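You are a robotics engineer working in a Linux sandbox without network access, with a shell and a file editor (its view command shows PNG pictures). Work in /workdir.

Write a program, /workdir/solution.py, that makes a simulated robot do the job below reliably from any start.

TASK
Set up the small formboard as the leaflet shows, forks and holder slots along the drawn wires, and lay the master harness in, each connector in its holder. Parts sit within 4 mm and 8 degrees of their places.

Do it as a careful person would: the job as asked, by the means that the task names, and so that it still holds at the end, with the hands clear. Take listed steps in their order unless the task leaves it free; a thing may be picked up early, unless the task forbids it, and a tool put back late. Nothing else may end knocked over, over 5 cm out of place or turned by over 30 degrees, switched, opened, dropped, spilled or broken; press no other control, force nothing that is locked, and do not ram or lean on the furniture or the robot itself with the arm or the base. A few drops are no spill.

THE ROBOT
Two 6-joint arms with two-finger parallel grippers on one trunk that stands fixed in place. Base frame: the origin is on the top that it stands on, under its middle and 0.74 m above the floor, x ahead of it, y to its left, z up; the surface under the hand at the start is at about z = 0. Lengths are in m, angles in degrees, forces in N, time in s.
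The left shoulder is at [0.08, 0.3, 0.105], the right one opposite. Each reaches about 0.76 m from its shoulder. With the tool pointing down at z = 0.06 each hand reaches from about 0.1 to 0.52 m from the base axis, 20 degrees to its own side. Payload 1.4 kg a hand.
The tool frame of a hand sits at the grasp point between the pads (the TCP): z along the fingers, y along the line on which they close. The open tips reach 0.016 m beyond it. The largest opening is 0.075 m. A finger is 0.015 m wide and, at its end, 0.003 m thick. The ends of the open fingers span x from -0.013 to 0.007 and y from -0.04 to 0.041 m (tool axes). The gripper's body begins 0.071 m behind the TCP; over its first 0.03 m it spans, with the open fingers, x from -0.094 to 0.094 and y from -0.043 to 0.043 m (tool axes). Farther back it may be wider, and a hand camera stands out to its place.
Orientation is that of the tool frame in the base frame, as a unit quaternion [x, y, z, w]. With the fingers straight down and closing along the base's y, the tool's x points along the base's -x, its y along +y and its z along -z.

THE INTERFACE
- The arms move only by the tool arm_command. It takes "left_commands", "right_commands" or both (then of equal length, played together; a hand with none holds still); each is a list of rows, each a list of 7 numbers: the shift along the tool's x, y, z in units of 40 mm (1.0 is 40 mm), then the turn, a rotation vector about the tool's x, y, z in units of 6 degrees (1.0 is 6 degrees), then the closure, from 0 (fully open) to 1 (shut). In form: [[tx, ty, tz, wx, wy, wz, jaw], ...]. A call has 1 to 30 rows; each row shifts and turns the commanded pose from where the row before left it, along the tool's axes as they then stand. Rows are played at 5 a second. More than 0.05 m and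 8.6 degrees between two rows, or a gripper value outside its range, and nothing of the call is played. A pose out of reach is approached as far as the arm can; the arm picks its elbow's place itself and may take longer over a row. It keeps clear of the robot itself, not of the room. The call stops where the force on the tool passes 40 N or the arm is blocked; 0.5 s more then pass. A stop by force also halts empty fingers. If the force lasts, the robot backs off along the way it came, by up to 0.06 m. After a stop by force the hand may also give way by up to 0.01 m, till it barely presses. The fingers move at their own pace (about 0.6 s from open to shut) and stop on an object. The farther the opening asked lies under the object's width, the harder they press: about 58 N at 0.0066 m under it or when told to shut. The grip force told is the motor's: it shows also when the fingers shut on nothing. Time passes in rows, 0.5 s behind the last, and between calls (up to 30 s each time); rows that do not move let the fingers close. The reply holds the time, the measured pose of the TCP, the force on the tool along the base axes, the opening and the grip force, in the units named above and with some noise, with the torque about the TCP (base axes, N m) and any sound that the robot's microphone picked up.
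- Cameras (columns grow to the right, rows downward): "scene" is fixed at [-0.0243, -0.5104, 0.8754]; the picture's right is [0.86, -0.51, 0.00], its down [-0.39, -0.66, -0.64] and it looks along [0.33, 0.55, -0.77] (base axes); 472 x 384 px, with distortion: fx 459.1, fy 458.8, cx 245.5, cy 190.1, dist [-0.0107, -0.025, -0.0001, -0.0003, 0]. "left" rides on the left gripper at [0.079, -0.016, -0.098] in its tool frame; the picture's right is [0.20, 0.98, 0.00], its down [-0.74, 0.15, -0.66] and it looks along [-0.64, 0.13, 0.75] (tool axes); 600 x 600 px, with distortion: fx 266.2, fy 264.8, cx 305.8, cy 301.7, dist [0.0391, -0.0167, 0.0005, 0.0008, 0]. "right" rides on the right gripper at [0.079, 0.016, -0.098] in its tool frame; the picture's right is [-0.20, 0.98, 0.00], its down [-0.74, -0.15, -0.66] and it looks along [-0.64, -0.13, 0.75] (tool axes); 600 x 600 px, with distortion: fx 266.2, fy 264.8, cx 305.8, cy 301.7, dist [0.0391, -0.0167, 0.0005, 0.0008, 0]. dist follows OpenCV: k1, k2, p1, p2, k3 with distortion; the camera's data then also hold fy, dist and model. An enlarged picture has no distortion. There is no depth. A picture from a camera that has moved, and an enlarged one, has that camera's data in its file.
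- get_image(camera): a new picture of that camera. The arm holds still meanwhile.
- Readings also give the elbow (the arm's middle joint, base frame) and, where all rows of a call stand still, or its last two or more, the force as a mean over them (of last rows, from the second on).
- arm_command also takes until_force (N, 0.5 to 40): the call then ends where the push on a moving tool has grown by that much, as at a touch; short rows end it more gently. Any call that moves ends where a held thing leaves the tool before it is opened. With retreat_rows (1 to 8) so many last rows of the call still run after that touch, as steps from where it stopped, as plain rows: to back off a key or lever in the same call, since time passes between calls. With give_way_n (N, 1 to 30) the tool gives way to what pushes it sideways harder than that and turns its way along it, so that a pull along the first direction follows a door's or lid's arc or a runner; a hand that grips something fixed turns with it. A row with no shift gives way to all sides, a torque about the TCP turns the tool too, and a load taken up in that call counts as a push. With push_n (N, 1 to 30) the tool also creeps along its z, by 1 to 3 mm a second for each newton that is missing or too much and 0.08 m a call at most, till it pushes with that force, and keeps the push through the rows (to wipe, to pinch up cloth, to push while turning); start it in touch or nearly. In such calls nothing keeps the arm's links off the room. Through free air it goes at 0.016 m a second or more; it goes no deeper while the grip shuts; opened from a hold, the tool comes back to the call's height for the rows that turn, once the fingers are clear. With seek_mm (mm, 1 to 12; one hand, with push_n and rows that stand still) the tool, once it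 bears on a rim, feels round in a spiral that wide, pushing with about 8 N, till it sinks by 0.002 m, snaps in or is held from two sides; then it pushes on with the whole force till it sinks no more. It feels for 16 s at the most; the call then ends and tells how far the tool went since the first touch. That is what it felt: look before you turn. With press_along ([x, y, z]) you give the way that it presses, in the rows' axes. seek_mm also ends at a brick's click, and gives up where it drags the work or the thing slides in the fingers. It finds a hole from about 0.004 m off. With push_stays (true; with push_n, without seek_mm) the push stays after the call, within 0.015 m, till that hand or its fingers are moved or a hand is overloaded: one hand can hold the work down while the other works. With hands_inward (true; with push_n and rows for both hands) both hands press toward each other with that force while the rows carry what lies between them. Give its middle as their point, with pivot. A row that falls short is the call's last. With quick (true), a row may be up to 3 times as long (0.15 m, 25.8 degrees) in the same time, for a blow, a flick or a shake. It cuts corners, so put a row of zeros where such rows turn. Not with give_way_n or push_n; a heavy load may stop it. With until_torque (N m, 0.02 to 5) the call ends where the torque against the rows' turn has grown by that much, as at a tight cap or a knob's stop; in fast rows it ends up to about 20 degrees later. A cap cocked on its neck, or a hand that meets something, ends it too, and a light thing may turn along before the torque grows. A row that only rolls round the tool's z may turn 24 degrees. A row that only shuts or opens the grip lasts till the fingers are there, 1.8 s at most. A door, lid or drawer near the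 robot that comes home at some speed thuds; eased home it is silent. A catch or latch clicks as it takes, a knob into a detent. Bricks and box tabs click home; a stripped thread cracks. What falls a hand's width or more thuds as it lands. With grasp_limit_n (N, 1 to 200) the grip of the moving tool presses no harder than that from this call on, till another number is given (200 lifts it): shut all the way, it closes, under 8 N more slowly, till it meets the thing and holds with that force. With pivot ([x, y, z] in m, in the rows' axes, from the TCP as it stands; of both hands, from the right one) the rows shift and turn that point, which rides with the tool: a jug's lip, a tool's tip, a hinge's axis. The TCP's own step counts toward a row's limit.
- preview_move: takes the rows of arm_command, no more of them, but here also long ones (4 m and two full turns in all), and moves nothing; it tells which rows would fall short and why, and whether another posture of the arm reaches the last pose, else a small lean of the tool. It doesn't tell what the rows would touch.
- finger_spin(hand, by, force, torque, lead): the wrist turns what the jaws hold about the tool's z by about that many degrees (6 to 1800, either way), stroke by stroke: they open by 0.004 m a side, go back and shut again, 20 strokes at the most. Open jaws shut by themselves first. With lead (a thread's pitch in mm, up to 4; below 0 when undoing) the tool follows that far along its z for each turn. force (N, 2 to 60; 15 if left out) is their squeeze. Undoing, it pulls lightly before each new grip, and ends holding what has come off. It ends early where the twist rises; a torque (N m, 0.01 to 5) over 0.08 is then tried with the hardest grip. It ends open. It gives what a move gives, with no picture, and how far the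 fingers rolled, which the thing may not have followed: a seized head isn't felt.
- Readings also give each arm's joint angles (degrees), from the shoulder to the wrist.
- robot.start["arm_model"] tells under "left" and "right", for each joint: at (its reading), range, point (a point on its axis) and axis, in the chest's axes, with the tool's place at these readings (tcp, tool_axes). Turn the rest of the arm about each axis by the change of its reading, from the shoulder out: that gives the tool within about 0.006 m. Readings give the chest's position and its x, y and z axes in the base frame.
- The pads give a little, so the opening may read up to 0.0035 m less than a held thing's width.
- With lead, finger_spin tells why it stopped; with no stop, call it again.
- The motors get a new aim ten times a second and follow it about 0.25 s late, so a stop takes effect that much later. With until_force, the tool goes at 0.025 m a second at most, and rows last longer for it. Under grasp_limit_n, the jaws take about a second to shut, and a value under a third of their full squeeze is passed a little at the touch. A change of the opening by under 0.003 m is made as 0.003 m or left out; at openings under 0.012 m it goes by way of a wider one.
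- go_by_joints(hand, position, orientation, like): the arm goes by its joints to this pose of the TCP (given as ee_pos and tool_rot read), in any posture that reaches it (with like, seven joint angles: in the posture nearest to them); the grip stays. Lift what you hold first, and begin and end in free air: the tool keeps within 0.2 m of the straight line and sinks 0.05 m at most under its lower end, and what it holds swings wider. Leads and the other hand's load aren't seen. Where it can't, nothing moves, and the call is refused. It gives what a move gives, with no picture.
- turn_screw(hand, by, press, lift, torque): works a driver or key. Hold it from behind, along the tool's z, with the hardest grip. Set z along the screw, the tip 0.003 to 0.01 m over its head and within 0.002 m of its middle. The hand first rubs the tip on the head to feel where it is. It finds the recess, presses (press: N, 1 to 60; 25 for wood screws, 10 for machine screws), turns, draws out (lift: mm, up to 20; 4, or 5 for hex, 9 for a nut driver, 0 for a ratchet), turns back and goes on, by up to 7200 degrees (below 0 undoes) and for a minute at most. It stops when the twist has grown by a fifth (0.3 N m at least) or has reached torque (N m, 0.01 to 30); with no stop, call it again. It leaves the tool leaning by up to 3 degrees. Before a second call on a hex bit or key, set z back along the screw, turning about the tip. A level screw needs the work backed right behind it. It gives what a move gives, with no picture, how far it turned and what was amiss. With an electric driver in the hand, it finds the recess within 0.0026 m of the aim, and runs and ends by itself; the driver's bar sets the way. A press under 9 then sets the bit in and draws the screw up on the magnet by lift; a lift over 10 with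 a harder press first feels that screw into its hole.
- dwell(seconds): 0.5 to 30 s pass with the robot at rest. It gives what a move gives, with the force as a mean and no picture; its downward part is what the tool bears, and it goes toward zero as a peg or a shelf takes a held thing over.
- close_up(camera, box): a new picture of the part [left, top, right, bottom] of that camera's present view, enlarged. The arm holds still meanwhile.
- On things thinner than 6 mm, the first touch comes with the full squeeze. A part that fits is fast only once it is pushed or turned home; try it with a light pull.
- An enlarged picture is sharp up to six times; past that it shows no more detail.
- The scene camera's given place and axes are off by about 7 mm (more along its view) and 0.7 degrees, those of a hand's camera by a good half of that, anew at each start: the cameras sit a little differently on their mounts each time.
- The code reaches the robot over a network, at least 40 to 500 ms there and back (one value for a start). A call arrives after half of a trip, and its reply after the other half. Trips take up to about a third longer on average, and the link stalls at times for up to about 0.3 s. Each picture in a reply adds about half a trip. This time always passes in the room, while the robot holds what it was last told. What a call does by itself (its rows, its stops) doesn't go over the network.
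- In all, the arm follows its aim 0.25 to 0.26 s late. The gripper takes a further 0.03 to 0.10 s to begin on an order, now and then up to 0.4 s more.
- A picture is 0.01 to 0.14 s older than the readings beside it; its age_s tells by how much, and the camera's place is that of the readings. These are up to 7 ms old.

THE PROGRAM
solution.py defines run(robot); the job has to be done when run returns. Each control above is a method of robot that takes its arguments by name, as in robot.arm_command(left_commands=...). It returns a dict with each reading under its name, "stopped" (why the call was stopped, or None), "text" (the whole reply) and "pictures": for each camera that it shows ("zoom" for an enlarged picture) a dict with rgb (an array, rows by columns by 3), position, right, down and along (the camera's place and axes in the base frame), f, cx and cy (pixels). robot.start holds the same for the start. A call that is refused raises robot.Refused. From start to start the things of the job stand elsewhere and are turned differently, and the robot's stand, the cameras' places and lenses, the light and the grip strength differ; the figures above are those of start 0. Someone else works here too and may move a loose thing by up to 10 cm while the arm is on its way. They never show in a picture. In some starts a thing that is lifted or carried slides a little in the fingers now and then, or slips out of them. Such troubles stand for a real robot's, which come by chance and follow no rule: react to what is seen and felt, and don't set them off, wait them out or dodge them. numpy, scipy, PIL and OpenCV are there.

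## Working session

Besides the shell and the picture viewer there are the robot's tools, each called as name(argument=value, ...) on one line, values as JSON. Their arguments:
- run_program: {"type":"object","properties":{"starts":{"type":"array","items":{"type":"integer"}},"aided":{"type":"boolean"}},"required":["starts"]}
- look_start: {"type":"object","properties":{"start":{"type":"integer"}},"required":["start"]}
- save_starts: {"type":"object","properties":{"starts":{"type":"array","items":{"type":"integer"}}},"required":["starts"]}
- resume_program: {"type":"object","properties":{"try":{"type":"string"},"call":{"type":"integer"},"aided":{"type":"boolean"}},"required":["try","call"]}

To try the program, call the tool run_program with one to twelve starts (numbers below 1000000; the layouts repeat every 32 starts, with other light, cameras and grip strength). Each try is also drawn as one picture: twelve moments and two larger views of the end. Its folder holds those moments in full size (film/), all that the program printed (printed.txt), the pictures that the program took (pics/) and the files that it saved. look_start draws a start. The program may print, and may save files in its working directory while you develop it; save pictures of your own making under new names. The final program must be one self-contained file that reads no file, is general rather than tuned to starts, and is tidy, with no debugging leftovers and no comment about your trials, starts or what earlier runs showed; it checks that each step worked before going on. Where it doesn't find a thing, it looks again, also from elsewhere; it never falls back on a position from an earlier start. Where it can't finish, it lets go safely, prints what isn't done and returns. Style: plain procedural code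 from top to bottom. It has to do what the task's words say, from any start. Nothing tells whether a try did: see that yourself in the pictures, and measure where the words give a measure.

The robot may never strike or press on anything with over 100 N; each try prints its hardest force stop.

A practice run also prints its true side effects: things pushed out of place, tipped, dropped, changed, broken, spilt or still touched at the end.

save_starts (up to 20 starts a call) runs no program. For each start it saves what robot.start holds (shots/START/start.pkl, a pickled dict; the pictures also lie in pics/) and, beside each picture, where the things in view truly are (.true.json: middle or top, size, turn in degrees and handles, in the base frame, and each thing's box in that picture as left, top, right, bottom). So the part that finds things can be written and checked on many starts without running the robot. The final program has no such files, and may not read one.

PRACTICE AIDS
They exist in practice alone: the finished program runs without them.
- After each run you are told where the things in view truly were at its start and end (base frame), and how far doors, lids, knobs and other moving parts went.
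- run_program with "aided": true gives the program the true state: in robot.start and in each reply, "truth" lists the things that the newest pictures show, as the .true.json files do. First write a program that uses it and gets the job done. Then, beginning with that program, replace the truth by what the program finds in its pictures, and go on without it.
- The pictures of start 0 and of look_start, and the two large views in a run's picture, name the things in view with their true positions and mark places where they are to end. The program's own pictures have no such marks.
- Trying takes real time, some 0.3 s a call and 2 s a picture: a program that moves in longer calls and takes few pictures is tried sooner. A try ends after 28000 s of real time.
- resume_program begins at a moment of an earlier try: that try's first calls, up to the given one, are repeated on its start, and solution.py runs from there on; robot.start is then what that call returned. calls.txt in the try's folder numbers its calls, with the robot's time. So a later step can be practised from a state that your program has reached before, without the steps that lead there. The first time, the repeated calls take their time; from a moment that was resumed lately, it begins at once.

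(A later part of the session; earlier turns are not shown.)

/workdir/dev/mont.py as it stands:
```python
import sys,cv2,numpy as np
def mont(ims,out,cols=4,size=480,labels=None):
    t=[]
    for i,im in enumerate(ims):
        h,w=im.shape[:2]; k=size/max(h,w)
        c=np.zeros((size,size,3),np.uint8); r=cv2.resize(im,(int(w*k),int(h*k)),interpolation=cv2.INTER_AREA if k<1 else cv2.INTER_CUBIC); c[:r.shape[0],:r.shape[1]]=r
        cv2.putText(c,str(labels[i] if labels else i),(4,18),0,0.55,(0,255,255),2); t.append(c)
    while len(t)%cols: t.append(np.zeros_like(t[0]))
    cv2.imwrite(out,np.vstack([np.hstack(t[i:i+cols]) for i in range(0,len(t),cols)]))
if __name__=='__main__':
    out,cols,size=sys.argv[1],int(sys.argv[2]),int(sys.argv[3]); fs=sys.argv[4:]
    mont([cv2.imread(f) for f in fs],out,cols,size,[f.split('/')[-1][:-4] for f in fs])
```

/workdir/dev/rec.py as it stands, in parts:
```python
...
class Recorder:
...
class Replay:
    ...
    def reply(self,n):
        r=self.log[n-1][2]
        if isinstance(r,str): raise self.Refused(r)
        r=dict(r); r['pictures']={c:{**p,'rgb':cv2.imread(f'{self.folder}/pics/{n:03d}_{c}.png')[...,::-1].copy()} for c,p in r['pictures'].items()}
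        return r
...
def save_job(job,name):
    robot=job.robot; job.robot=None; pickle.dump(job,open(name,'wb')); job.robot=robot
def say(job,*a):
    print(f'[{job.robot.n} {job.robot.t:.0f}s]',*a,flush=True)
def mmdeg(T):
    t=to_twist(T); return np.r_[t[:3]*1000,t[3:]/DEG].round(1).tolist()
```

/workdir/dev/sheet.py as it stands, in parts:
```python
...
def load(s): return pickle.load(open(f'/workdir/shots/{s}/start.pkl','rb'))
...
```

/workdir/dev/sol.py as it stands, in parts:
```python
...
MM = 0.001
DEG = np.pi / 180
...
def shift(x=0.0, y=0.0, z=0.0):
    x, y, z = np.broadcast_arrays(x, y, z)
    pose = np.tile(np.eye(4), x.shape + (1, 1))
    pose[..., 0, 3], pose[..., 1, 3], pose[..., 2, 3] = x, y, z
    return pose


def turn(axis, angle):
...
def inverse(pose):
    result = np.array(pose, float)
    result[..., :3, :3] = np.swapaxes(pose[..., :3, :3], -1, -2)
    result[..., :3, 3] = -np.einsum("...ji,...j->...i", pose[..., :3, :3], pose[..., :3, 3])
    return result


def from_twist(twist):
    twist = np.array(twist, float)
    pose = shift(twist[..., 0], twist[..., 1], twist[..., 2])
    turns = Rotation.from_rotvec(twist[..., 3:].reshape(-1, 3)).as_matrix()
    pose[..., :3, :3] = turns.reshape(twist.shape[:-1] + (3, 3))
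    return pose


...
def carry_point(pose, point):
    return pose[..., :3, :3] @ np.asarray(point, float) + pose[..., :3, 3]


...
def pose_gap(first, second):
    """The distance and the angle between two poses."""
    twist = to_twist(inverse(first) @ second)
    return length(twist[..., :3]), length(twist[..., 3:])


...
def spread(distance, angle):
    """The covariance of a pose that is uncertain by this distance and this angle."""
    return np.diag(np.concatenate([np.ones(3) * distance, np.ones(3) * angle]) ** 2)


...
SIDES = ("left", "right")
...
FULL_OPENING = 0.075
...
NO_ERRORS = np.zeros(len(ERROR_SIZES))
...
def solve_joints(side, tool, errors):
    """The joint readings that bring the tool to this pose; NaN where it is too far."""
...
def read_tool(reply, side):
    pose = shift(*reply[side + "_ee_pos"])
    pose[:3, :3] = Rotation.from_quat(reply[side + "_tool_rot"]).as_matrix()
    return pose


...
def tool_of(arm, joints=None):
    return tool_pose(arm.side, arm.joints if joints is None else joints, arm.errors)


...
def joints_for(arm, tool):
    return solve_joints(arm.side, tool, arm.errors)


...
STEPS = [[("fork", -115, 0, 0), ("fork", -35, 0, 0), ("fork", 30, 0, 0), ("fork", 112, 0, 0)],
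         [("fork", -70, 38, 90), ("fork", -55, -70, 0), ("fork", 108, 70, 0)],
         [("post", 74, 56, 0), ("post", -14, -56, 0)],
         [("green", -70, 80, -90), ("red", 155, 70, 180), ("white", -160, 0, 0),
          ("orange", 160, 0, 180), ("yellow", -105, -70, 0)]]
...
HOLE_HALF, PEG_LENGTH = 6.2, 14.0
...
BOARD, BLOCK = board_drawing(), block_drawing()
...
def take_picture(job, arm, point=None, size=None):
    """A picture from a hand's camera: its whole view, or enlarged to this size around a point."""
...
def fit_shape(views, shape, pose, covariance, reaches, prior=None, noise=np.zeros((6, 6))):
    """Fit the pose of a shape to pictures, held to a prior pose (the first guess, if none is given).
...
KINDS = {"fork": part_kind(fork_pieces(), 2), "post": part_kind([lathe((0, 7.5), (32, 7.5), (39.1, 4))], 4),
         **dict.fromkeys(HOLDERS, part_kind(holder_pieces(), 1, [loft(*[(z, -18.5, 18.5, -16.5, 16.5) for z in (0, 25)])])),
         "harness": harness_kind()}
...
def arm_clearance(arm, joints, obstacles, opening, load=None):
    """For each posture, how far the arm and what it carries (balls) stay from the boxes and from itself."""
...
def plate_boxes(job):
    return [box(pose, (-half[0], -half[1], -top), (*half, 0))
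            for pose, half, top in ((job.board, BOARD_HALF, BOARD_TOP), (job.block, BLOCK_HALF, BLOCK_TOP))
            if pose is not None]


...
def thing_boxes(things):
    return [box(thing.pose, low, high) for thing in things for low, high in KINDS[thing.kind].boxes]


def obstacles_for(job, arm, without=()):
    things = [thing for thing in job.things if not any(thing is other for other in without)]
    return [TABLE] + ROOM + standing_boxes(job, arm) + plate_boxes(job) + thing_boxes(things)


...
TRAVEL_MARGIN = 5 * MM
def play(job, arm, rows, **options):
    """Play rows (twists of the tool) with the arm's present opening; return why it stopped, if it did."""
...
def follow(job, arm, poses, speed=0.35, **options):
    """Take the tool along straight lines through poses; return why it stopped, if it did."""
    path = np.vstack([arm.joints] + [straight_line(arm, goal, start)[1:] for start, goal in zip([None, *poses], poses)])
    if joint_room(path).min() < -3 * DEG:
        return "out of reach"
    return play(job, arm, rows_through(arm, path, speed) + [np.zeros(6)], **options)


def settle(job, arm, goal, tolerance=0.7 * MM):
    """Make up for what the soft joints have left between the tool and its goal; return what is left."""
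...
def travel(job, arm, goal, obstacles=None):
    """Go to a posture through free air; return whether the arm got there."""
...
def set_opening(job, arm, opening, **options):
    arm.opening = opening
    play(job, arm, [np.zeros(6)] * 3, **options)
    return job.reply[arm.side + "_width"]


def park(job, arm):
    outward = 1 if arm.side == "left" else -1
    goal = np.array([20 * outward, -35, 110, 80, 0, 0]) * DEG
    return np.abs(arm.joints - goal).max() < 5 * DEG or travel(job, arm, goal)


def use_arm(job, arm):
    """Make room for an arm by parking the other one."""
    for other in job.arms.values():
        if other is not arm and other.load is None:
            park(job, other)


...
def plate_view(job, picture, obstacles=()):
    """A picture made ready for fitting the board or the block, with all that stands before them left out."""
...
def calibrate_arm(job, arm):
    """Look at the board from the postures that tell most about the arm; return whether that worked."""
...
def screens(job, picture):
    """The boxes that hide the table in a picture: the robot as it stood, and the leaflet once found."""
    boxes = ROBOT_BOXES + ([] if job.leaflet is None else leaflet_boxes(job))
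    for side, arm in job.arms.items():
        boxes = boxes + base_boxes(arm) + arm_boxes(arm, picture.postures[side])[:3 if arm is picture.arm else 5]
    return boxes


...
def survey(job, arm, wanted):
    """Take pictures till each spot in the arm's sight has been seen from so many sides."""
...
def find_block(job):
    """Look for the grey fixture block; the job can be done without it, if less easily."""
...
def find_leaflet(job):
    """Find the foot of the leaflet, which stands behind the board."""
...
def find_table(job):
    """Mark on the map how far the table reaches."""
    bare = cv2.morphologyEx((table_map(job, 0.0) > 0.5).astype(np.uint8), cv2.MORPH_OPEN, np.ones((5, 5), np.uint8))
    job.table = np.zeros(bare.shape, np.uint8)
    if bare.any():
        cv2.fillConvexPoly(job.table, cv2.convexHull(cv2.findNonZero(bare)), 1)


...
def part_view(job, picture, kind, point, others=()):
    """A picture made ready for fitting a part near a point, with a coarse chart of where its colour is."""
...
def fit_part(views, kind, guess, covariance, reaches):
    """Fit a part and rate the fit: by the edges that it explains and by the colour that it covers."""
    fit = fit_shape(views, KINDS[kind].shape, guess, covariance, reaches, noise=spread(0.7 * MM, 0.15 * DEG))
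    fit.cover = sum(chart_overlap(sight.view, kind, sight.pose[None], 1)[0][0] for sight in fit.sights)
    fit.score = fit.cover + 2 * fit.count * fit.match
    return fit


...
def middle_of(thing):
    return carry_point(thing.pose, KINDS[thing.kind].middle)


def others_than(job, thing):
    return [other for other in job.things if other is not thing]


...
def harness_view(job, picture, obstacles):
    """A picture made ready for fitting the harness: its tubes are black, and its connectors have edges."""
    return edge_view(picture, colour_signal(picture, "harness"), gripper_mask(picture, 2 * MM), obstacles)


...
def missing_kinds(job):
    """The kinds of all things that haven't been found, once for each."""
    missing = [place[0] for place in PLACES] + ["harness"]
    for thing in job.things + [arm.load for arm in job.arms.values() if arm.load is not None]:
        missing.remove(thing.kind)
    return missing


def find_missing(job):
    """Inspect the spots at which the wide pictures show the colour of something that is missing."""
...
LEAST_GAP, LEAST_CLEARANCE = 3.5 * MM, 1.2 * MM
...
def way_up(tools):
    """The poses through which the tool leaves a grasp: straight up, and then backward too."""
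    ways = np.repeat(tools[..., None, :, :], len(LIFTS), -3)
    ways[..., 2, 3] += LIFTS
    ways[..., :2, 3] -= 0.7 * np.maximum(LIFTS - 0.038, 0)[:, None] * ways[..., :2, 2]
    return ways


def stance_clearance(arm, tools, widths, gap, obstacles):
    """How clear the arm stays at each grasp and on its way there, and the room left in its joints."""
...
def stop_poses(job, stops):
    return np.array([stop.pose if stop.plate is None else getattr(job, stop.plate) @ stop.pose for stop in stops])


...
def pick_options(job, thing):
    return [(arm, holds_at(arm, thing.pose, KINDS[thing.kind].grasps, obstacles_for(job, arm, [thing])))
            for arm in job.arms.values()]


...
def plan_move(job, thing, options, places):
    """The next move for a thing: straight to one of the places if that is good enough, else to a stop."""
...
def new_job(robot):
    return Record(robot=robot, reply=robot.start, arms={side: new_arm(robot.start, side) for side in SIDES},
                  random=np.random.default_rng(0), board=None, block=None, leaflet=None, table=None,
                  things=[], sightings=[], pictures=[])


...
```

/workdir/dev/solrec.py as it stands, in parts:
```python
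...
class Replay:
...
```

```bash
cd /workdir/dev; cat rec.py build.py dbg.py ed.py tails/data.py plantest.py
```

```text
# ---- dev only: recording and replay
import pickle, os, time, sys, json, glob, traceback
class Recorder:
    def __init__(self, robot):
        self.robot=robot; self.start=robot.start; self.Refused=robot.Refused; self.n=0; self.truth=robot.start.get('truth')
        self.alltruth=list(self.truth or []); self.f=open('rec.pkl','wb'); pickle.dump(dict(robot.start),self.f); self.t=0; self.cpu=time.process_time()
    def __getattr__(self,name):
        def call(**k):
            self.n+=1
            try: r=getattr(self.robot,name)(**k)
            except self.Refused as e:
                pickle.dump((name,k,str(e)),self.f); self.f.flush(); raise
            light=dict(r); self.t=r.get('t',self.t)
            if r.get('truth') is not None: self.truth=r['truth']; self.alltruth+=r['truth']
            light['pictures']={c:{**p,'rgb':None} for c,p in r.get('pictures',{}).items()}
            pickle.dump((name,k,light),self.f); self.f.flush()
            return r
        return call
class EndOfLog(BaseException): pass
class Replay:
    class Refused(Exception): pass
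    def __init__(self,folder,strict=False,stop=None):
        self.folder=folder; self.log=[]; self.n=0; self.t=0; self.strict=strict; self.stop=stop; self.drift=False
        with open(folder+'/rec.pkl','rb') as f:
            self.start=pickle.load(f)
            while True:
                try: self.log.append(pickle.load(f))
                except Exception: break
        self.truth=self.start.get('truth')
    def reply(self,n):
        r=self.log[n-1][2]
        if isinstance(r,str): raise self.Refused(r)
        r=dict(r); r['pictures']={c:{**p,'rgb':cv2.imread(f'{self.folder}/pics/{n:03d}_{c}.png')[...,::-1].copy()} for c,p in r['pictures'].items()}
        return r
    def __getattr__(self,name):
        def call(**k):
            if self.n>=len(self.log) or self.n==self.stop: raise EndOfLog()
            self.n+=1; nm,kk,r=self.log[self.n-1]
            if nm!=name or set(kk)!=set(k): print('replay diverged at',self.n,nm,name); raise EndOfLog()
            if kk!=k and not self.drift: self.drift=True; print('replay: arguments differ from call',self.n)
            r=self.reply(self.n); self.t=r.get('t',self.t)
            if r.get('truth') is not None: self.truth=r['truth']
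            return r
        return call
def save_job(job,name):
    robot=job.robot; job.robot=None; pickle.dump(job,open(name,'wb')); job.robot=robot
def say(job,*a):
    print(f'[{job.robot.n} {job.robot.t:.0f}s]',*a,flush=True)
def mmdeg(T):
    t=to_twist(T); return np.r_[t[:3]*1000,t[3:]/DEG].round(1).tolist()
"""build.py [tail]  -> solution.py (with dev tail if given); always writes dev/sol.py"""
import glob,sys
src=''.join(open(f).read() for f in sorted(glob.glob('/workdir/dev/src/*.py')))
open('/workdir/dev/sol.py','w').write(src)
if len(sys.argv)>1:
    if sys.argv[1]!='final':
        src+='\n\n'+open('/workdir/dev/rec.py').read()+'\n\n'+open('/workdir/dev/tails/'+sys.argv[1]+'.py').read()
    open('/workdir/solution.py','w').write(src)
import sys; sys.path.insert(0,'/workdir/dev')
src=open('/workdir/dev/sol.py').read()+open('/workdir/dev/rec.py').read()
exec(compile(src,'/workdir/dev/solrec.py','exec'))
open('/workdir/dev/solrec.py','w').write(src)
from mont import mont
np.set_printoptions(suppress=True,linewidth=200)
def load_job(f): return pickle.load(open(f,'rb'))
def draw_fit(picture,fit,im=None,k=1):
    im=picture.rgb[...,::-1].copy() if im is None else im
    if fit is None: return im
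    ss=[s for s in fit.sights if np.allclose(s.view.camera,camera_of(picture),atol=2e-3) and s.view.f==picture.f] or fit.sights[:len(fit.sights)==1]
    for p,m in (zip(ss[0].edges.pixels,ss[0].edges.matched) if ss else []):
        cv2.circle(im,(int(p[0]*8),int(p[1]*8)),8*k,(0,255,0) if m>0.4 else (255,0,255),-1,cv2.LINE_AA,3)
    return im
def draw_shape(picture,shape,pose,im=None,col=(0,255,255),k=1):
    im=picture.rgb[...,::-1].copy() if im is None else im
    local=inverse(camera_of(picture))@pose
    idx,_,_=visible_edges(shape,local); P=carry(local,shape.points[idx]); P=P[P[:,2]>0.02]
    for p in np.clip(project(picture,P),-999,1999): cv2.circle(im,(int(p[0]*8),int(p[1]*8)),6*k,col,-1,cv2.LINE_AA,3)
    return im
def show(ims,cols=4,size=450,labels=None,out='/workdir/dev/v/m.png'): mont(ims,out,cols,size,labels)
def sub(p,a,b):
    p='/workdir/dev/src/'+p; s=open(p).read(); assert s.count(a)==1,(p,a,s.count(a)); open(p,'w').write(s.replace(a,b))
def swap(p,name,new):
    """replace the top-level function `name` in file p"""
    import re
    p='/workdir/dev/src/'+p; s=open(p).read()
    m=re.search(r'^def '+name+r'\(.*?(?=^\S|\Z)',s.replace('\ndef '+name+'(','\ndef '+name+'(',1),re.S|re.M)
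    i=s.index('def '+name+'('); j=i+1
    m=re.search(r'\n\n+(?=\S)|\Z',s[i:]); 
    while m.end()<len(s)-i and s[i+m.end()] in ' ': m=re.search(r'\n\n+(?=\S)|\Z',s[i:],m.end())
    tail=s[i+m.start():]
    open(p,'w').write(s[:i]+new.strip('\n')+(tail if tail.strip() else '\n'))
def run(robot):
    job=new_job(Recorder(robot))
    for arm in job.arms.values():
        ok=calibrate_arm(job,arm)
    find_block(job); find_leaflet(job)
    for arm in list(job.arms.values())[::-1]:
        survey(job,arm,3.0)
    find_block(job); find_leaflet(job)
    say(job,len(job.pictures),[None if p is None else mmdeg(p) for p in (job.board,job.block,job.leaflet)],np.round(max(s.miss for s in job.sightings),1))
    things=list({(t['name'],tuple(t['centre'])):t for t in job.robot.alltruth}.values())
    blk=[t for t in things if t['name']=='fixture block'][0]
    job.to_mine=laid_flat(job.block,0)@inverse(shift(*blk['centre'][:2],0)); job.truth=things; job.close=[]
    parts=[t for t in things if t['name'] in('routing fork','corner post','connector holder')]
    for t in parts: t['p']=carry_point(job.to_mine,t['centre'])
    for side in ('left','right'):
        arm=job.arms[side]; use_arm(job,arm)
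        for t in sorted(parts,key=lambda t:t['p'][1]):
            if (t['p'][1]>-0.03)!=(side=='left'): continue
            obs=plate_boxes(job)+[box(shift(*u['p']),(-14,-14,-20),(14,14,22)) for u in parts if u is not t]
            pics=[]
            for k in range(3):
                p=look_closely(job,arm,t['p'],pics,obs)
                if p is not None: pics.append(p)
            job.close.append((t,pics))
    say(job,[len(p) for _,p in job.close],time.process_time())
    save_job(job,'job.pkl')
import time; t0=time.time()
exec(open('/workdir/dev/dbg.py').read())
print(time.time()-t0,{k:len(v.grasps.poses) for k,v in KINDS.items()})
PARK={s:np.array([20*(1 if s=='left' else -1),-35,110,80,0,0])*DEG for s in SIDES}
def describe(m):
    T=m.thing.pose@m.grasp; S=stop_poses(job,[m.stop])[0]; U=S@m.grasp
    tl=lambda T:round(np.degrees(np.arccos(-T[2,2]))*(-1 if T[2,0]>0 else 1))
    return f"{m.thing.kind} {np.round(m.thing.pose[:2,3],2)} t{np.degrees(np.arccos(m.thing.pose[2,2].clip(-1,1))):.0f} {m.arm.side[0]} w{m.width*1000:.0f} tool {tl(T)}>{tl(U)} -> {m.stop.place or m.stop.plate} {np.round(S[:2,3],2)} c{m.cost:.1f}"
for r in map(int,sys.argv[1:]):
    job=load_job(f'/workdir/runs/009_start{r}/job.pkl')
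    job.board[2,3]=BOARD_TOP*MM; job.block[2,3]=BLOCK_TOP*MM
    if job.leaflet is None: find_leaflet(job)
    find_table(job); find_harness(job)
    for _,kind,t,pose,m in pickle.load(open(f'/tmp/fits{r}.pkl','rb')):
        if m>0.3: job.things.append(Record(kind=kind,pose=at_rest(job,kind,pose),place=None,moves=0))
    for s in SIDES: job.arms[s].joints=PARK[s]
    print('start',r,missing_kinds(job))
    for step in STEPS+[[('harness',0,0,0)]]:
        todo=list(step)
        for n in range(20):
            t0=time.time(); moves=[]
            for th in job.things:
                pl=[p for p in todo if p[0]==th.kind]
                if th.place is None and pl: moves.append(plan_move(job,th,pick_options(job,th),pl))
            m=min(filter(None,moves),key=lambda m:m.cost-100*(m.thing.moves>0),default=None)
            if m is None: 
                if moves: print('  STUCK',[(t.kind,np.round(t.pose[:3,3],2)) for t in job.things if t.place is None and t.kind in [p[0] for p in todo]])
                break
            print('  ',describe(m),'%.1fs'%(time.time()-t0),flush=True)
            m.thing.pose=stop_poses(job,[m.stop])[0]; m.thing.moves+=1; m.thing.place=m.stop.place
            if m.stop.place: todo.remove(m.stop.place)
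```

View /workdir/start0/pics/000_scene.png

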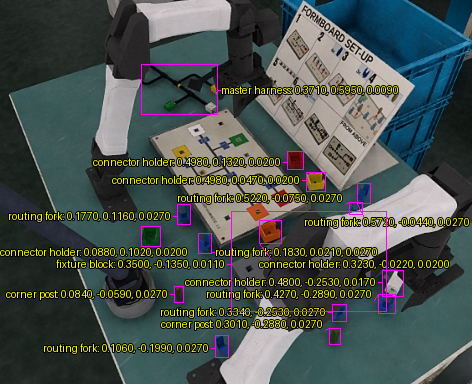

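```bash
cd /workdir; python3 -c "
import json
d=json.load(open('shots/0/pics/000_scene.true.json'))
for t in (d if isinstance(d,list) else d.get('things',d)): print(t)
" 2>&1 | cut -c1-330 | head -30; ls runs/009_start5 | head -20; cat runs/009_start5/printed.txt | head -30
```

```text
{'name': 'routing fork', 'centre': [0.183, 0.021, 0.027], 'size': [0.014, 0.023, 0.054], 'yaw': 109.0, 'tilt': 0, 'foot_top_z': [0.0, 0.054], 'box': [198, 233, 211, 253]}
{'name': 'routing fork', 'centre': [0.427, -0.289, 0.027], 'size': [0.014, 0.023, 0.054], 'yaw': -146.0, 'tilt': 0, 'foot_top_z': [0.0, 0.054], 'box': [378, 294, 395, 313]}
{'name': 'routing fork', 'centre': [0.522, -0.075, 0.027], 'size': [0.014, 0.023, 0.054], 'yaw': 52.0, 'tilt': 0, 'foot_top_z': [0.0, 0.054], 'box': [349, 202, 362, 214]}
{'name': 'routing fork', 'centre': [0.572, -0.044, 0.027], 'size': [0.014, 0.023, 0.054], 'yaw': -73.0, 'tilt': 0, 'foot_top_z': [0.0, 0.054], 'box': [357, 183, 370, 203]}
{'name': 'routing fork', 'centre': [0.177, 0.116, 0.027], 'size': [0.014, 0.023, 0.054], 'yaw': 80.0, 'tilt': 0, 'foot_top_z': [0.0, 0.054], 'box': [177, 204, 190, 224]}
{'name': 'routing fork', 'centre': [0.106, -0.199, 0.027], 'size': [0.014, 0.023, 0.054], 'yaw': -3.0, 'tilt': 0, 'foot_top_z': [0.0, 0.054], 'box': [215, 335, 228, 357]}
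{'name': 'routing fork', 'centre': [0.334, -0.253, 0.027], 'size': [0.014, 0.023, 0.054], 'yaw': 82.0, 'tilt': 0, 'foot_top_z': [0.0, 0.054], 'box': [332, 304, 346, 321]}
{'name': 'corner post', 'centre': [0.301, -0.288, 0.027], 'size': [0.015, 0.015, 0.053], 'yaw': 28.0, 'tilt': 0, 'foot_top_z': [0.0, 0.053], 'box': [329, 328, 340, 344]}
{'name': 'corner post', 'centre': [0.084, -0.059, 0.027], 'size': [0.015, 0.015, 0.053], 'yaw': -84.0, 'tilt': 0, 'foot_top_z': [0.0, 0.053], 'box': [174, 286, 183, 302]}
{'name': 'connector holder', 'centre': [0.48, -0.253, 0.017], 'size': [0.037, 0.033, 0.039], 'yaw': 26.0, 'tilt': 90, 'foot_top_z': [0.0, 0.033], 'box': [382, 270, 403, 296]}
{'name': 'connector holder', 'centre': [0.323, -0.022, 0.02], 'size': [0.037, 0.033, 0.039], 'yaw': 173.0, 'tilt': 0, 'foot_top_z': [0.0, 0.039], 'box': [259, 220, 281, 243]}
{'name': 'connector holder', 'centre': [0.088, 0.102, 0.02], 'size': [0.037, 0.033, 0.039], 'yaw': 57.0, 'tilt': 0, 'foot_top_z': [0.0, 0.039], 'box': [141, 226, 160, 246]}
{'name': 'connector holder', 'centre': [0.498, 0.047, 0.02], 'size': [0.037, 0.033, 0.039], 'yaw': 159.0, 'tilt': 0, 'foot_top_z': [0.0, 0.039], 'box': [306, 172, 325, 191]}
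{'name': 'connector holder', 'centre': [0.498, 0.132, 0.02], 'size': [0.037, 0.033, 0.039], 'yaw': 66.0, 'tilt': 0, 'foot_top_z': [0.0, 0.039], 'box': [287, 151, 303, 169]}
{'name': 'master harness', 'centre': [0.371, 0.595, 0.009], 'size': [0.346, 0.174, 0.018], 'yaw': 104.0, 'tilt': 0, 'foot_top_z': [0.0, 0.018], 'box': [141, 64, 217, 114]}
{'name': 'fixture block', 'centre': [0.35, -0.135, 0.011], 'size': [0.176, 0.28, 0.021], 'yaw': -90.0, 'tilt': 0, 'foot_top_z': [0.0, 0.021], 'box': [231, 211, 386, 311]}
calls.txt
film
film.png
job.pkl
pics
printed.txt
rec.pkl
solution.py
[104 238s] 44 [[332.7, 200.4, 25.5, 0.0, 0.0, -89.7], [354.0, -134.4, 21.0, -0.0, -0.0, 0.2], None] 3.5
[166 385s] [3, 3, 3, 0, 3, 3, 3, 3, 0, 3, 0, 3, 0, 3] 38.482103641
```

```bash
cd /workdir/dev; cat > fric.py <<'E'
exec(open('/workdir/dev/dbg.py').read())
for r in (5,6,10,11):
    R=Replay(f'/workdir/runs/009_start{r}')
    for side in SIDES:
        cmd=read_tool(R.start,side); data=[]
        for name,k,rep in R.log:
            if name!='arm_command' or side+'_commands' not in k: continue
            rows=np.array(k[side+'_commands']); qs=[solve_joints(side,cmd,NO_ERRORS)]
            for row in rows:
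                cmd=cmd@from_twist(np.r_[row[:3]*0.04,row[3:6]*6*DEG]); qs.append(solve_joints(side,cmd,NO_ERRORS))
            qs=np.array(qs); q=solve_joints(side,read_tool(rep,side),NO_ERRORS)
            if rep['stopped']: print(rep['stopped'])
            data.append((qs[-1],q,qs[-1]-qs[max(0,len(qs)-6)]))
        qc,q,d=map(np.array,zip(*data)); e=(q-qc)/DEG
        print(r,side,len(q))
        out=[]
        for j in range(6):
            m=np.abs(d[:,j])>2*DEG
            A=np.column_stack([np.ones(m.sum()),np.sign(d[m,j])])
            c,*_=np.linalg.lstsq(A,e[m,j],rcond=None)
            out.append(f'j{j+1} off {c[0]:.2f} fr {c[1]:.2f} sd {np.std(e[m,j]-A@c):.2f}')
        print('   ',' | '.join(out))
E
python3 fric.py
```

```text
5 left 34
    j1 off -0.05 fr -0.11 sd 0.26 | j2 off 0.12 fr 0.05 sd 0.25 | j3 off -0.32 fr 0.09 sd 0.33 | j4 off 0.27 fr -0.06 sd 0.36 | j5 off 0.02 fr -0.15 sd 0.23 | j6 off -0.06 fr -0.16 sd 0.28
5 right 53
    j1 off 0.08 fr 0.02 sd 0.14 | j2 off -0.02 fr -0.07 sd 0.27 | j3 off 0.07 fr -0.17 sd 0.41 | j4 off -0.01 fr -0.06 sd 0.32 | j5 off 0.03 fr -0.17 sd 0.14 | j6 off 0.10 fr -0.19 sd 0.21
6 left 31
    j1 off -0.05 fr 0.04 sd 0.25 | j2 off -0.11 fr -0.14 sd 0.19 | j3 off 0.11 fr -0.21 sd 0.21 | j4 off -0.08 fr -0.18 sd 0.49 | j5 off 0.03 fr -0.23 sd 0.55 | j6 off 0.01 fr -0.34 sd 0.71
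6 right 55
    j1 off 0.08 fr -0.10 sd 0.23 | j2 off 0.13 fr 0.03 sd 0.24 | j3 off -0.06 fr 0.02 sd 0.28 | j4 off -0.01 fr -0.03 sd 0.25 | j5 off 0.06 fr -0.21 sd 0.18 | j6 off -0.02 fr -0.13 sd 0.29
10 left 27
    j1 off -0.14 fr -0.08 sd 0.28 | j2 off -0.14 fr -0.09 sd 0.46 | j3 off 0.45 fr -0.36 sd 0.70 | j4 off -0.17 fr -0.16 sd 0.50 | j5 off -0.10 fr -0.16 sd 0.23 | j6 off -0.11 fr -0.18 sd 0.25
10 right 68
    j1 off 0.04 fr -0.01 sd 0.24 | j2 off -0.29 fr -0.26 sd 0.57 | j3 off 0.55 fr -0.29 sd 0.81 | j4 off -0.21 fr -0.16 sd 0.51 | j5 off -0.01 fr -0.14 sd 0.17 | j6 off -0.14 fr -0.17 sd 0.25
11 left 41
    j1 off -0.04 fr -0.06 sd 0.19 | j2 off 0.03 fr -0.17 sd 0.33 | j3 off -0.13 fr -0.03 sd 0.50 | j4 off -0.17 fr -0.39 sd 1.17 | j5 off 0.02 fr -0.14 sd 0.19 | j6 off -0.01 fr -0.20 sd 0.21
11 right 51
    j1 off 0.11 fr -0.05 sd 0.27 | j2 off 0.08 fr -0.12 sd 0.24 | j3 off 0.10 fr -0.20 sd 0.34 | j4 off -0.30 fr -0.14 sd 0.31 | j5 off 0.01 fr -0.18 sd 0.16 | j6 off -0.01 fr -0.24 sd 0.25
```

```bash
cd /workdir/dev; cat > build.py <<'E'
"""build.py [tail]  -> solution.py (with dev tail if given); always writes dev/sol.py. Lines ending in '# DEV' are dropped for final."""
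import glob,sys
src=''.join(open(f).read() for f in sorted(glob.glob('/workdir/dev/src/*.py')))
open('/workdir/dev/sol.py','w').write(src)
if len(sys.argv)>1:
    if sys.argv[1]!='final':
        src+='\n\n'+open('/workdir/dev/rec.py').read()+'\n\n'+open('/workdir/dev/tails/'+sys.argv[1]+'.py').read()
    else:
        src=''.join(l for l in src.splitlines(True) if not l.rstrip().endswith('# DEV'))
    open('/workdir/solution.py','w').write(src)
E
cat >> rec.py <<'E'
def note(job,*a):
    """to log.txt only"""
    line=' '.join(map(str,(f'[{getattr(job.robot,"n",0)} {getattr(job.robot,"t",0):.0f}s]',)+a))
    if isinstance(job.robot,Recorder): open('log.txt','a').write(line+'\n')
    else: print(line)
def keep(job,name,**k):
    """save light data of one vision step for offline work"""
    if isinstance(job.robot,Recorder):
        robot,pics=job.robot,job.pictures; job.robot=None; job.pictures=[]
        os.makedirs('k',exist_ok=True); pickle.dump(Record(job=job,**k),open(f'k/{robot.n:04d}_{name}.pkl','wb')); job.robot,job.pictures=robot,pics
def describe(job,m):
    T=m.thing.pose@m.grasp; S=stop_poses(job,[m.stop])[0]; U=S@m.grasp
    tl=lambda T:round(np.degrees(np.arccos(np.clip(-T[2,2],-1,1)))*(-1 if T[2,0]>0 else 1))
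    return f"{m.thing.kind} {np.round(m.thing.pose[:3,3],3)} t{np.degrees(np.arccos(m.thing.pose[2,2].clip(-1,1))):.0f} {m.arm.side[0]} w{m.width*1000:.0f} tool {tl(T)}>{tl(U)} -> {m.stop.place or m.stop.plate} {np.round(S[:2,3],2)} c{m.cost:.1f}"
def state(job,arm,goal):
    d=tool_of(arm)[:3,3]-goal[:3,3]; r=job.reply
    extra=[l for l in r['text'].splitlines() if not l.startswith(('t:','left_','right_','chest'))]
    return f"off {np.round(d*1000,1)} ang {pose_gap(tool_of(arm),goal)[1]/DEG:.1f} F {r[arm.side+'_force']} w {r[arm.side+'_width']} {extra or ''}"
E
cat > src/12_handle.py <<'E'


# ---------------------------------------------------------------- taking a thing up

GAPS = np.array([8 * MM, 5.5 * MM, LEAST_GAP])
FINE_REACHES = (20, 14, 9, 6, 4, 3, 2)


def in_axes_of(pose, covariance):
    """A covariance that is given along the outer axes, in the axes of this pose."""
    turned = np.kron(np.eye(2), pose[:3, :3])
    return turned.T @ covariance @ turned


def refit(job, arm, thing, covariance):
    """Measure a thing anew from where the arm stands; None if it isn't where it was."""
    covariance = in_axes_of(thing.pose, covariance)
    if thing.kind == "harness":
        picture = take_picture(job, arm)
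        view = harness_view(job, picture, plate_boxes(job) + thing_boxes(others_than(job, thing)))
        fit = fit_shape([view], KINDS["harness"].shape, thing.pose, covariance, (8, 6, 4, 3, 2))
        keep(job, "refit", picture=picture, thing=thing, pose=fit.pose)  # DEV
        note(job, "  refit", round(fit.match, 2), round(fit.count), mmdeg(inverse(thing.pose) @ fit.pose))  # DEV
        return fit.pose if fit.match > 0.3 and fit.count > 60 else None
    picture = take_picture(job, arm, middle_of(thing), 0.1)
    view = part_view(job, picture, thing.kind, middle_of(thing), others_than(job, thing))
    fit = fit_part([view], thing.kind, thing.pose, covariance, FINE_REACHES)
    keep(job, "refit", picture=picture, thing=thing, pose=fit.pose)  # DEV
    note(job, "  refit", round(fit.match, 2), round(fit.count), round(fit.cover), mmdeg(inverse(thing.pose) @ fit.pose))  # DEV
    return fit.pose if fit.match > 0.45 and fit.count > 40 else None


def widest_gap(job, arm, thing, tool, width):
    """The widest gap beside a thing with which the fingers keep clear at a grasp, and how clear."""
    clearance = np.array([stance_clearance(arm, tool[None], np.array([width]), gap, obstacles_for(job, arm, [thing]))[0][0]
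                          for gap in GAPS])
    best = np.argmax(np.minimum(clearance, GAPS / 2))
    return GAPS[best], clearance[best]


def is_holding(job, arm):
    return job.reply[arm.side + "_width"] > max(arm.opening - 6 * MM, 2.5 * MM)


def take_up(job, move):
    """Look at a thing from above, grasp it and lift it; return whether it is in the hand."""
    arm, thing = move.arm, move.thing
    use_arm(job, arm)
    above = joints_for(arm, way_up(thing.pose @ move.grasp)[-1])
    is_roomy = arm_clearance(arm, above[None], obstacles_for(job, arm), FULL_OPENING)[0] > TRAVEL_MARGIN
    arm.opening = FULL_OPENING if is_roomy else move.width + 2 * LEAST_GAP
    if not travel(job, arm, above):
        note(job, "  no way")  # DEV
        return False
    pose = refit(job, arm, thing, spread([3 * MM, 3 * MM, 0.8 * MM], [1.5 * DEG, 1.5 * DEG, 4 * DEG]))
    if pose is None:
        job.things = others_than(job, thing)
        return False
    thing.pose = pose
    way = way_up(pose @ move.grasp)
    gap, clearance = widest_gap(job, arm, thing, way[0], move.width)
    note(job, "  gap", gap, round(clearance * 1000, 1))  # DEV
    if clearance < 0:
        return False
    set_opening(job, arm, move.width + 2 * gap)
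    stopped = follow(job, arm, way[:1:-1])
    note(job, "  above", state(job, arm, way[2]))  # DEV
    settle(job, arm, way[2])
    note(job, "  settled", state(job, arm, way[2]))  # DEV
    stopped = stopped or follow(job, arm, way[:1], 0.2)
    note(job, "  down", state(job, arm, way[0]))  # DEV
    if stopped or settle(job, arm, way[0]) > 4 * MM:
        follow(job, arm, way[1:])
        return False
    note(job, "  settled", state(job, arm, way[0]))  # DEV
    job.things, arm.load, thing.in_hand = others_than(job, thing), thing, inverse(move.grasp)
    set_opening(job, arm, move.width)
    note(job, "  shut", state(job, arm, way[0]))  # DEV
    follow(job, arm, way[1:3], 0.15)
    follow(job, arm, way[3:])
    note(job, "  lifted", state(job, arm, way[-1]))  # DEV
    if not is_holding(job, arm):
        arm.load = None
    return arm.load is not None


def measure_load(job, arm):
    """Find how a thing lies in the fingers; return whether the picture shows it there."""
    thing, tool = arm.load, tool_of(arm)
    covariance = in_axes_of(thing.in_hand, spread([2.5 * MM, 1.2 * MM, 2.5 * MM], [1.5 * DEG, 5 * DEG, 1.5 * DEG]))
    if thing.kind == "harness":
        picture = take_picture(job, arm)
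        fits = [fit_shape([harness_view(job, picture, [])], KINDS["harness"].shape, tool_of(arm) @ thing.in_hand, covariance, FINE_REACHES)]
        fits[0].score = fits[0].count
    else:
        picture = take_picture(job, arm, carry_point(tool @ thing.in_hand, [0, 0, 0.01]), 0.08)
        guess = tool_of(arm) @ thing.in_hand
        view = part_view(job, picture, thing.kind, carry_point(guess, KINDS[thing.kind].middle))
        spins = (0, -30, 30) if thing.kind == "post" else (0,)
        covariance[5, 5] += (thing.kind == "post") * (20 * DEG) ** 2
        fits = [fit_part([view], thing.kind, guess @ turn(Z, spin * DEG), covariance, (28, *FINE_REACHES)) for spin in spins]
    fit = max(fits, key=lambda fit: fit.score)
    keep(job, "load", picture=picture, thing=thing, pose=fit.pose)  # DEV
    note(job, "  load", round(fit.match, 2), round(fit.count), mmdeg(inverse(tool_of(arm) @ thing.in_hand) @ fit.pose))  # DEV
    if fit.match > 0.4:
        thing.in_hand = inverse(tool_of(arm)) @ fit.pose
    return fit.match > 0.4


# ---------------------------------------------------------------- putting a thing down

def measure_plate(job, arm, plate):
    """Where the board or the block is, as this arm sees it from here."""
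    picture, pose = take_picture(job, arm), getattr(job, plate)
    view = plate_view(job, picture, screens(job, picture) + thing_boxes(job.things))
    fit = fit_shape([view], BOARD if plate == "board" else BLOCK, pose, spread(2 * MM, 0.5 * DEG), (8, 6, 4, 3, 2, 2))
    keep(job, "plate", picture=picture, plate=plate, pose=fit.pose)  # DEV
    note(job, "  plate", round(fit.match, 2), round(fit.count), mmdeg(inverse(pose) @ fit.pose))  # DEV
    return fit.pose if fit.match > 0.5 and fit.count > 60 else pose


def let_go(job, arm, pose):
    """Open the fingers from a thing that rests at this pose, and lift the hand away."""
    thing, way = arm.load, way_up(tool_of(arm))
    gap, _ = widest_gap(job, arm, thing, way[0], arm.opening)
    arm.load = None
    set_opening(job, arm, arm.opening + 2 * gap)
    note(job, "  opened", gap, state(job, arm, way[0]))  # DEV
    follow(job, arm, way[1:4], 0.25)
    follow(job, arm, way[4:], 0.5)
    thing.pose, thing.moves = pose, thing.moves + 1
    job.things.append(thing)


def put_down(job, arm, stop):
    """Take what the hand holds to a stop and leave it there; return whether that worked."""
    thing, seat = arm.load, stop_poses(job, [stop])[0]
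    way = way_up(seat @ inverse(thing.in_hand))
    if not travel(job, arm, joints_for(arm, way[-1])) or not is_holding(job, arm):
        return False
    entry = 0.0 if stop.plate is None else 27 * MM if thing.kind == "harness" else PEG_LENGTH * MM
    follow(job, arm, [*way[-2:3:-1], shift(z=entry + 10 * MM) @ way[0]])
    measure_load(job, arm)
    if stop.plate is not None:
        seat = measure_plate(job, arm, stop.plate) @ stop.pose
    goal = seat @ inverse(thing.in_hand)
    follow(job, arm, [shift(z=entry + 3 * MM) @ goal], 0.2)
    note(job, "  entry", state(job, arm, shift(z=entry + 3 * MM) @ goal))  # DEV
    settle(job, arm, shift(z=entry + 3 * MM) @ goal, 0.5 * MM)
    note(job, "  settled", state(job, arm, shift(z=entry + 3 * MM) @ goal))  # DEV
    for height in np.linspace(entry, 0, 5)[1:]:
        play(job, arm, [np.append(-tool_of(arm)[2, :3] * (entry + 3 * MM) / 8, np.zeros(3))] * 2 + [np.zeros(6)] * 3)
        note(job, "  in", state(job, arm, goal))  # DEV
    if stop.plate is not None:
        play(job, arm, [np.zeros(6)] * 6, push_n=10.0, press_along=(-tool_of(arm)[2, :3]).tolist())
        note(job, "  pushed", state(job, arm, goal))  # DEV
    thing.place = stop.place
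    let_go(job, arm, stop_poses(job, [stop])[0])
    refit(job, arm, thing, spread([1 * MM, 1 * MM, 3 * MM], [2 * DEG, 2 * DEG, 4 * DEG]))
    return True
E
cat > tails/t1.py <<'E'
def run(robot):
    job=new_job(Recorder(robot))
    for arm in job.arms.values():
        ok=calibrate_arm(job,arm)
    find_block(job); find_leaflet(job)
    for arm in list(job.arms.values())[::-1]:
        survey(job,arm,3.0)
    if job.block is None: find_block(job)
    if job.leaflet is None: find_leaflet(job)
    find_table(job); find_missing(job)
    say(job,'missing',missing_kinds(job),time.process_time()); save_job(job,'job.pkl')
    for step in STEPS+[[('harness',0,0,0)]]:
        for n in range(10):
            todo=[p for p in step if p not in [t.place for t in job.things]]
            things=[(t,pick_options(job,t)) for t in job.things if t.place is None and t.kind in [p[0] for p in todo]]
            m=None
            for t,o in sorted(things,key=lambda p:min(h.costs.min(initial=99) for _,h in p[1])-100*(p[0].moves>0)):
                m=plan_move(job,t,o,[p for p in todo if p[0]==t.kind])
                if m: break
            if m is None: break
            note(job,describe(job,m))
            if take_up(job,m):
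                measure_load(job,m.arm)
                hold=Record(poses=inverse(t.in_hand)[None],widths=np.array([m.width]),costs=np.zeros(1))
                m2=plan_move(job,t,[(m.arm,hold)],[p for p in todo if p[0]==t.kind]) or m
                note(job,' ',describe(job,m2))
                if not put_down(job,m.arm,m2.stop):
                    say(job,'put failed'); return
    for arm in job.arms.values(): park(job,arm)
    say(job,'end',[(t.kind) for t in job.things if t.place is None],missing_kinds(job),time.process_time())
E
python3 build.py t1; python3 -c "
import ast;ast.parse(open('/workdir/solution.py').read())"
```

```text
(no output)
```

run_program(starts=[1,3], aided=true)

```text
start 1: the program ran to its end; ended at 1880 s after 890 calls; force stops 0; side effects: none; picture: runs/010_start1/film.png
truly, at the start (base frame, m): routing fork middle [0.08, -0.161, 0.027], turned -17.0 degrees; routing fork middle [0.156, 0.206, 0.027], turned 10.0 degrees; routing fork middle [0.527, -0.142, 0.027], turned 46.0 degrees; routing fork middle [0.501, 0.164, 0.027], turned -23.0 degrees; routing fork middle [0.113, 0.035, 0.027], turned 20.0 degrees; routing fork middle [0.173, -0.269, 0.027], turned 151.0 degrees; routing fork middle [0.273, -0.312, 0.027], turned 83.0 degrees; corner post middle [0.469, -0.33, 0.027], turned 135.0 degrees; corner post middle [0.311, -0.27, 0.027], turned 38.0 degrees; connector holder middle [0.492, 0.11, 0.02], turned -67.0 degrees; connector holder middle [0.406, -0.135, 0.027], turned -90.0 degrees; connector holder middle [0.55, -0.091, 0.02], turned -24.0 degrees; connector holder middle [0.083, -0.019, 0.02], turned -100.0 degrees; connector holder middle [0.162, 0.004, 0.02], turned 16.0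 degrees; master harness middle [0.408, 0.589, 0.009], turned 89.0 degrees; fixture block middle [0.35, -0.135, 0.011], turned -90.0 degrees
truly, at the end (base frame, m): routing fork middle [0.33, 0.17, 0.039], turned -90.0 degrees; routing fork middle [0.26, 0.255, 0.039], turned 90.0 degrees; routing fork middle [0.4, 0.092, 0.039], turned 90.0 degrees; routing fork middle [0.501, 0.164, 0.027], turned -23.0 degrees; routing fork middle [0.368, 0.27, 0.039], turned 0.0 degrees; routing fork middle [0.173, -0.269, 0.027], turned 151.0 degrees; routing fork middle [0.33, 0.088, 0.039], turned -90.0 degrees; corner post middle [0.274, 0.214, 0.039], turned -180.0 degrees; corner post middle [0.386, 0.126, 0.039], turned 90.0 degrees; connector holder middle [0.492, 0.11, 0.02], turned -67.0 degrees; connector holder middle [0.33, 0.04, 0.032], turned -90.0 degrees; connector holder middle [0.238, -0.192, 0.027], turned 0.0 degrees; connector holder middle [0.083, -0.019, 0.02], turned -100.0 degrees; connector holder middle [0.4, 0.045, 0.032], turned -90.0 degrees; master harness middle [0.409, 0.589, 0.009], turned 89.0 degrees; fixture block middle [0.35, -0.135, 0.011], turned -90.0 degrees
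[153 433s] missing [] 69.829912499
[890 1880s] end ['fork', 'yellow', 'white', 'fork', 'green'] ['harness'] 146.924927712

start 3: the program ran to its end; ended at 1310 s after 749 calls; force stops 2, the hardest at 46 N; side effects: none; picture: runs/010_start3/film.png
truly, at the start (base frame, m): routing fork middle [0.105, -0.108, 0.027], turned -54.0 degrees; routing fork middle [0.181, -0.268, 0.027], turned -21.0 degrees; routing fork middle [0.138, -0.048, 0.027], turned 18.0 degrees; routing fork middle [0.616, -0.046, 0.027], turned 72.0 degrees; routing fork middle [0.17, 0.041, 0.027], turned -165.0 degrees; routing fork middle [0.132, -0.151, 0.027], turned 12.0 degrees; routing fork middle [0.57, -0.11, 0.027], turned 77.0 degrees; corner post middle [0.133, 0.101, 0.027], turned 145.0 degrees; connector holder middle [0.32, -0.284, 0.02], turned 117.0 degrees; connector holder middle [0.475, -0.289, 0.02], turned -61.0 degrees; connector holder middle [0.354, -0.022, 0.02], turned 177.0 degrees; connector holder middle [0.476, 0.141, 0.02], turned 18.0 degrees; connector holder middle [0.431, -0.025, 0.02], turned 9.0 degrees; master harness middle [0.39, 0.613, 0.009], turned 76.0 degrees; fixture block middle [0.35, -0.135, 0.011], turned -90.0 degrees; leaflet middle [0.629, 0.2, 0.133], turned -90.0 degrees
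truly, at the end (base frame, m): routing fork middle [0.33, 0.235, 0.039], turned -90.0 degrees; routing fork middle [0.368, 0.27, 0.039], turned -179.0 degrees; routing fork middle [0.33, 0.315, 0.039], turned 87.0 degrees; routing fork middle [0.26, 0.255, 0.039], turned 91.0 degrees; corner post middle [0.274, 0.214, 0.039], turned 89.0 degrees; connector holder middle [0.275, 0.123, 0.042], turned 177.0 degrees; connector holder middle [0.225, 0.091, 0.043], turned -96.0 degrees; connector holder middle [0.462, -0.078, 0.027], turned 90.0 degrees; connector holder middle [0.4, 0.045, 0.032], turned -89.0 degrees; master harness middle [0.391, 0.613, 0.009], turned 76.0 degrees; fixture block middle [0.35, -0.135, 0.011], turned -90.0 degrees
[152 378s] missing [] 71.844389176
[749 1310s] end ['yellow'] ['green', 'white', 'harness'] 138.303156049
```

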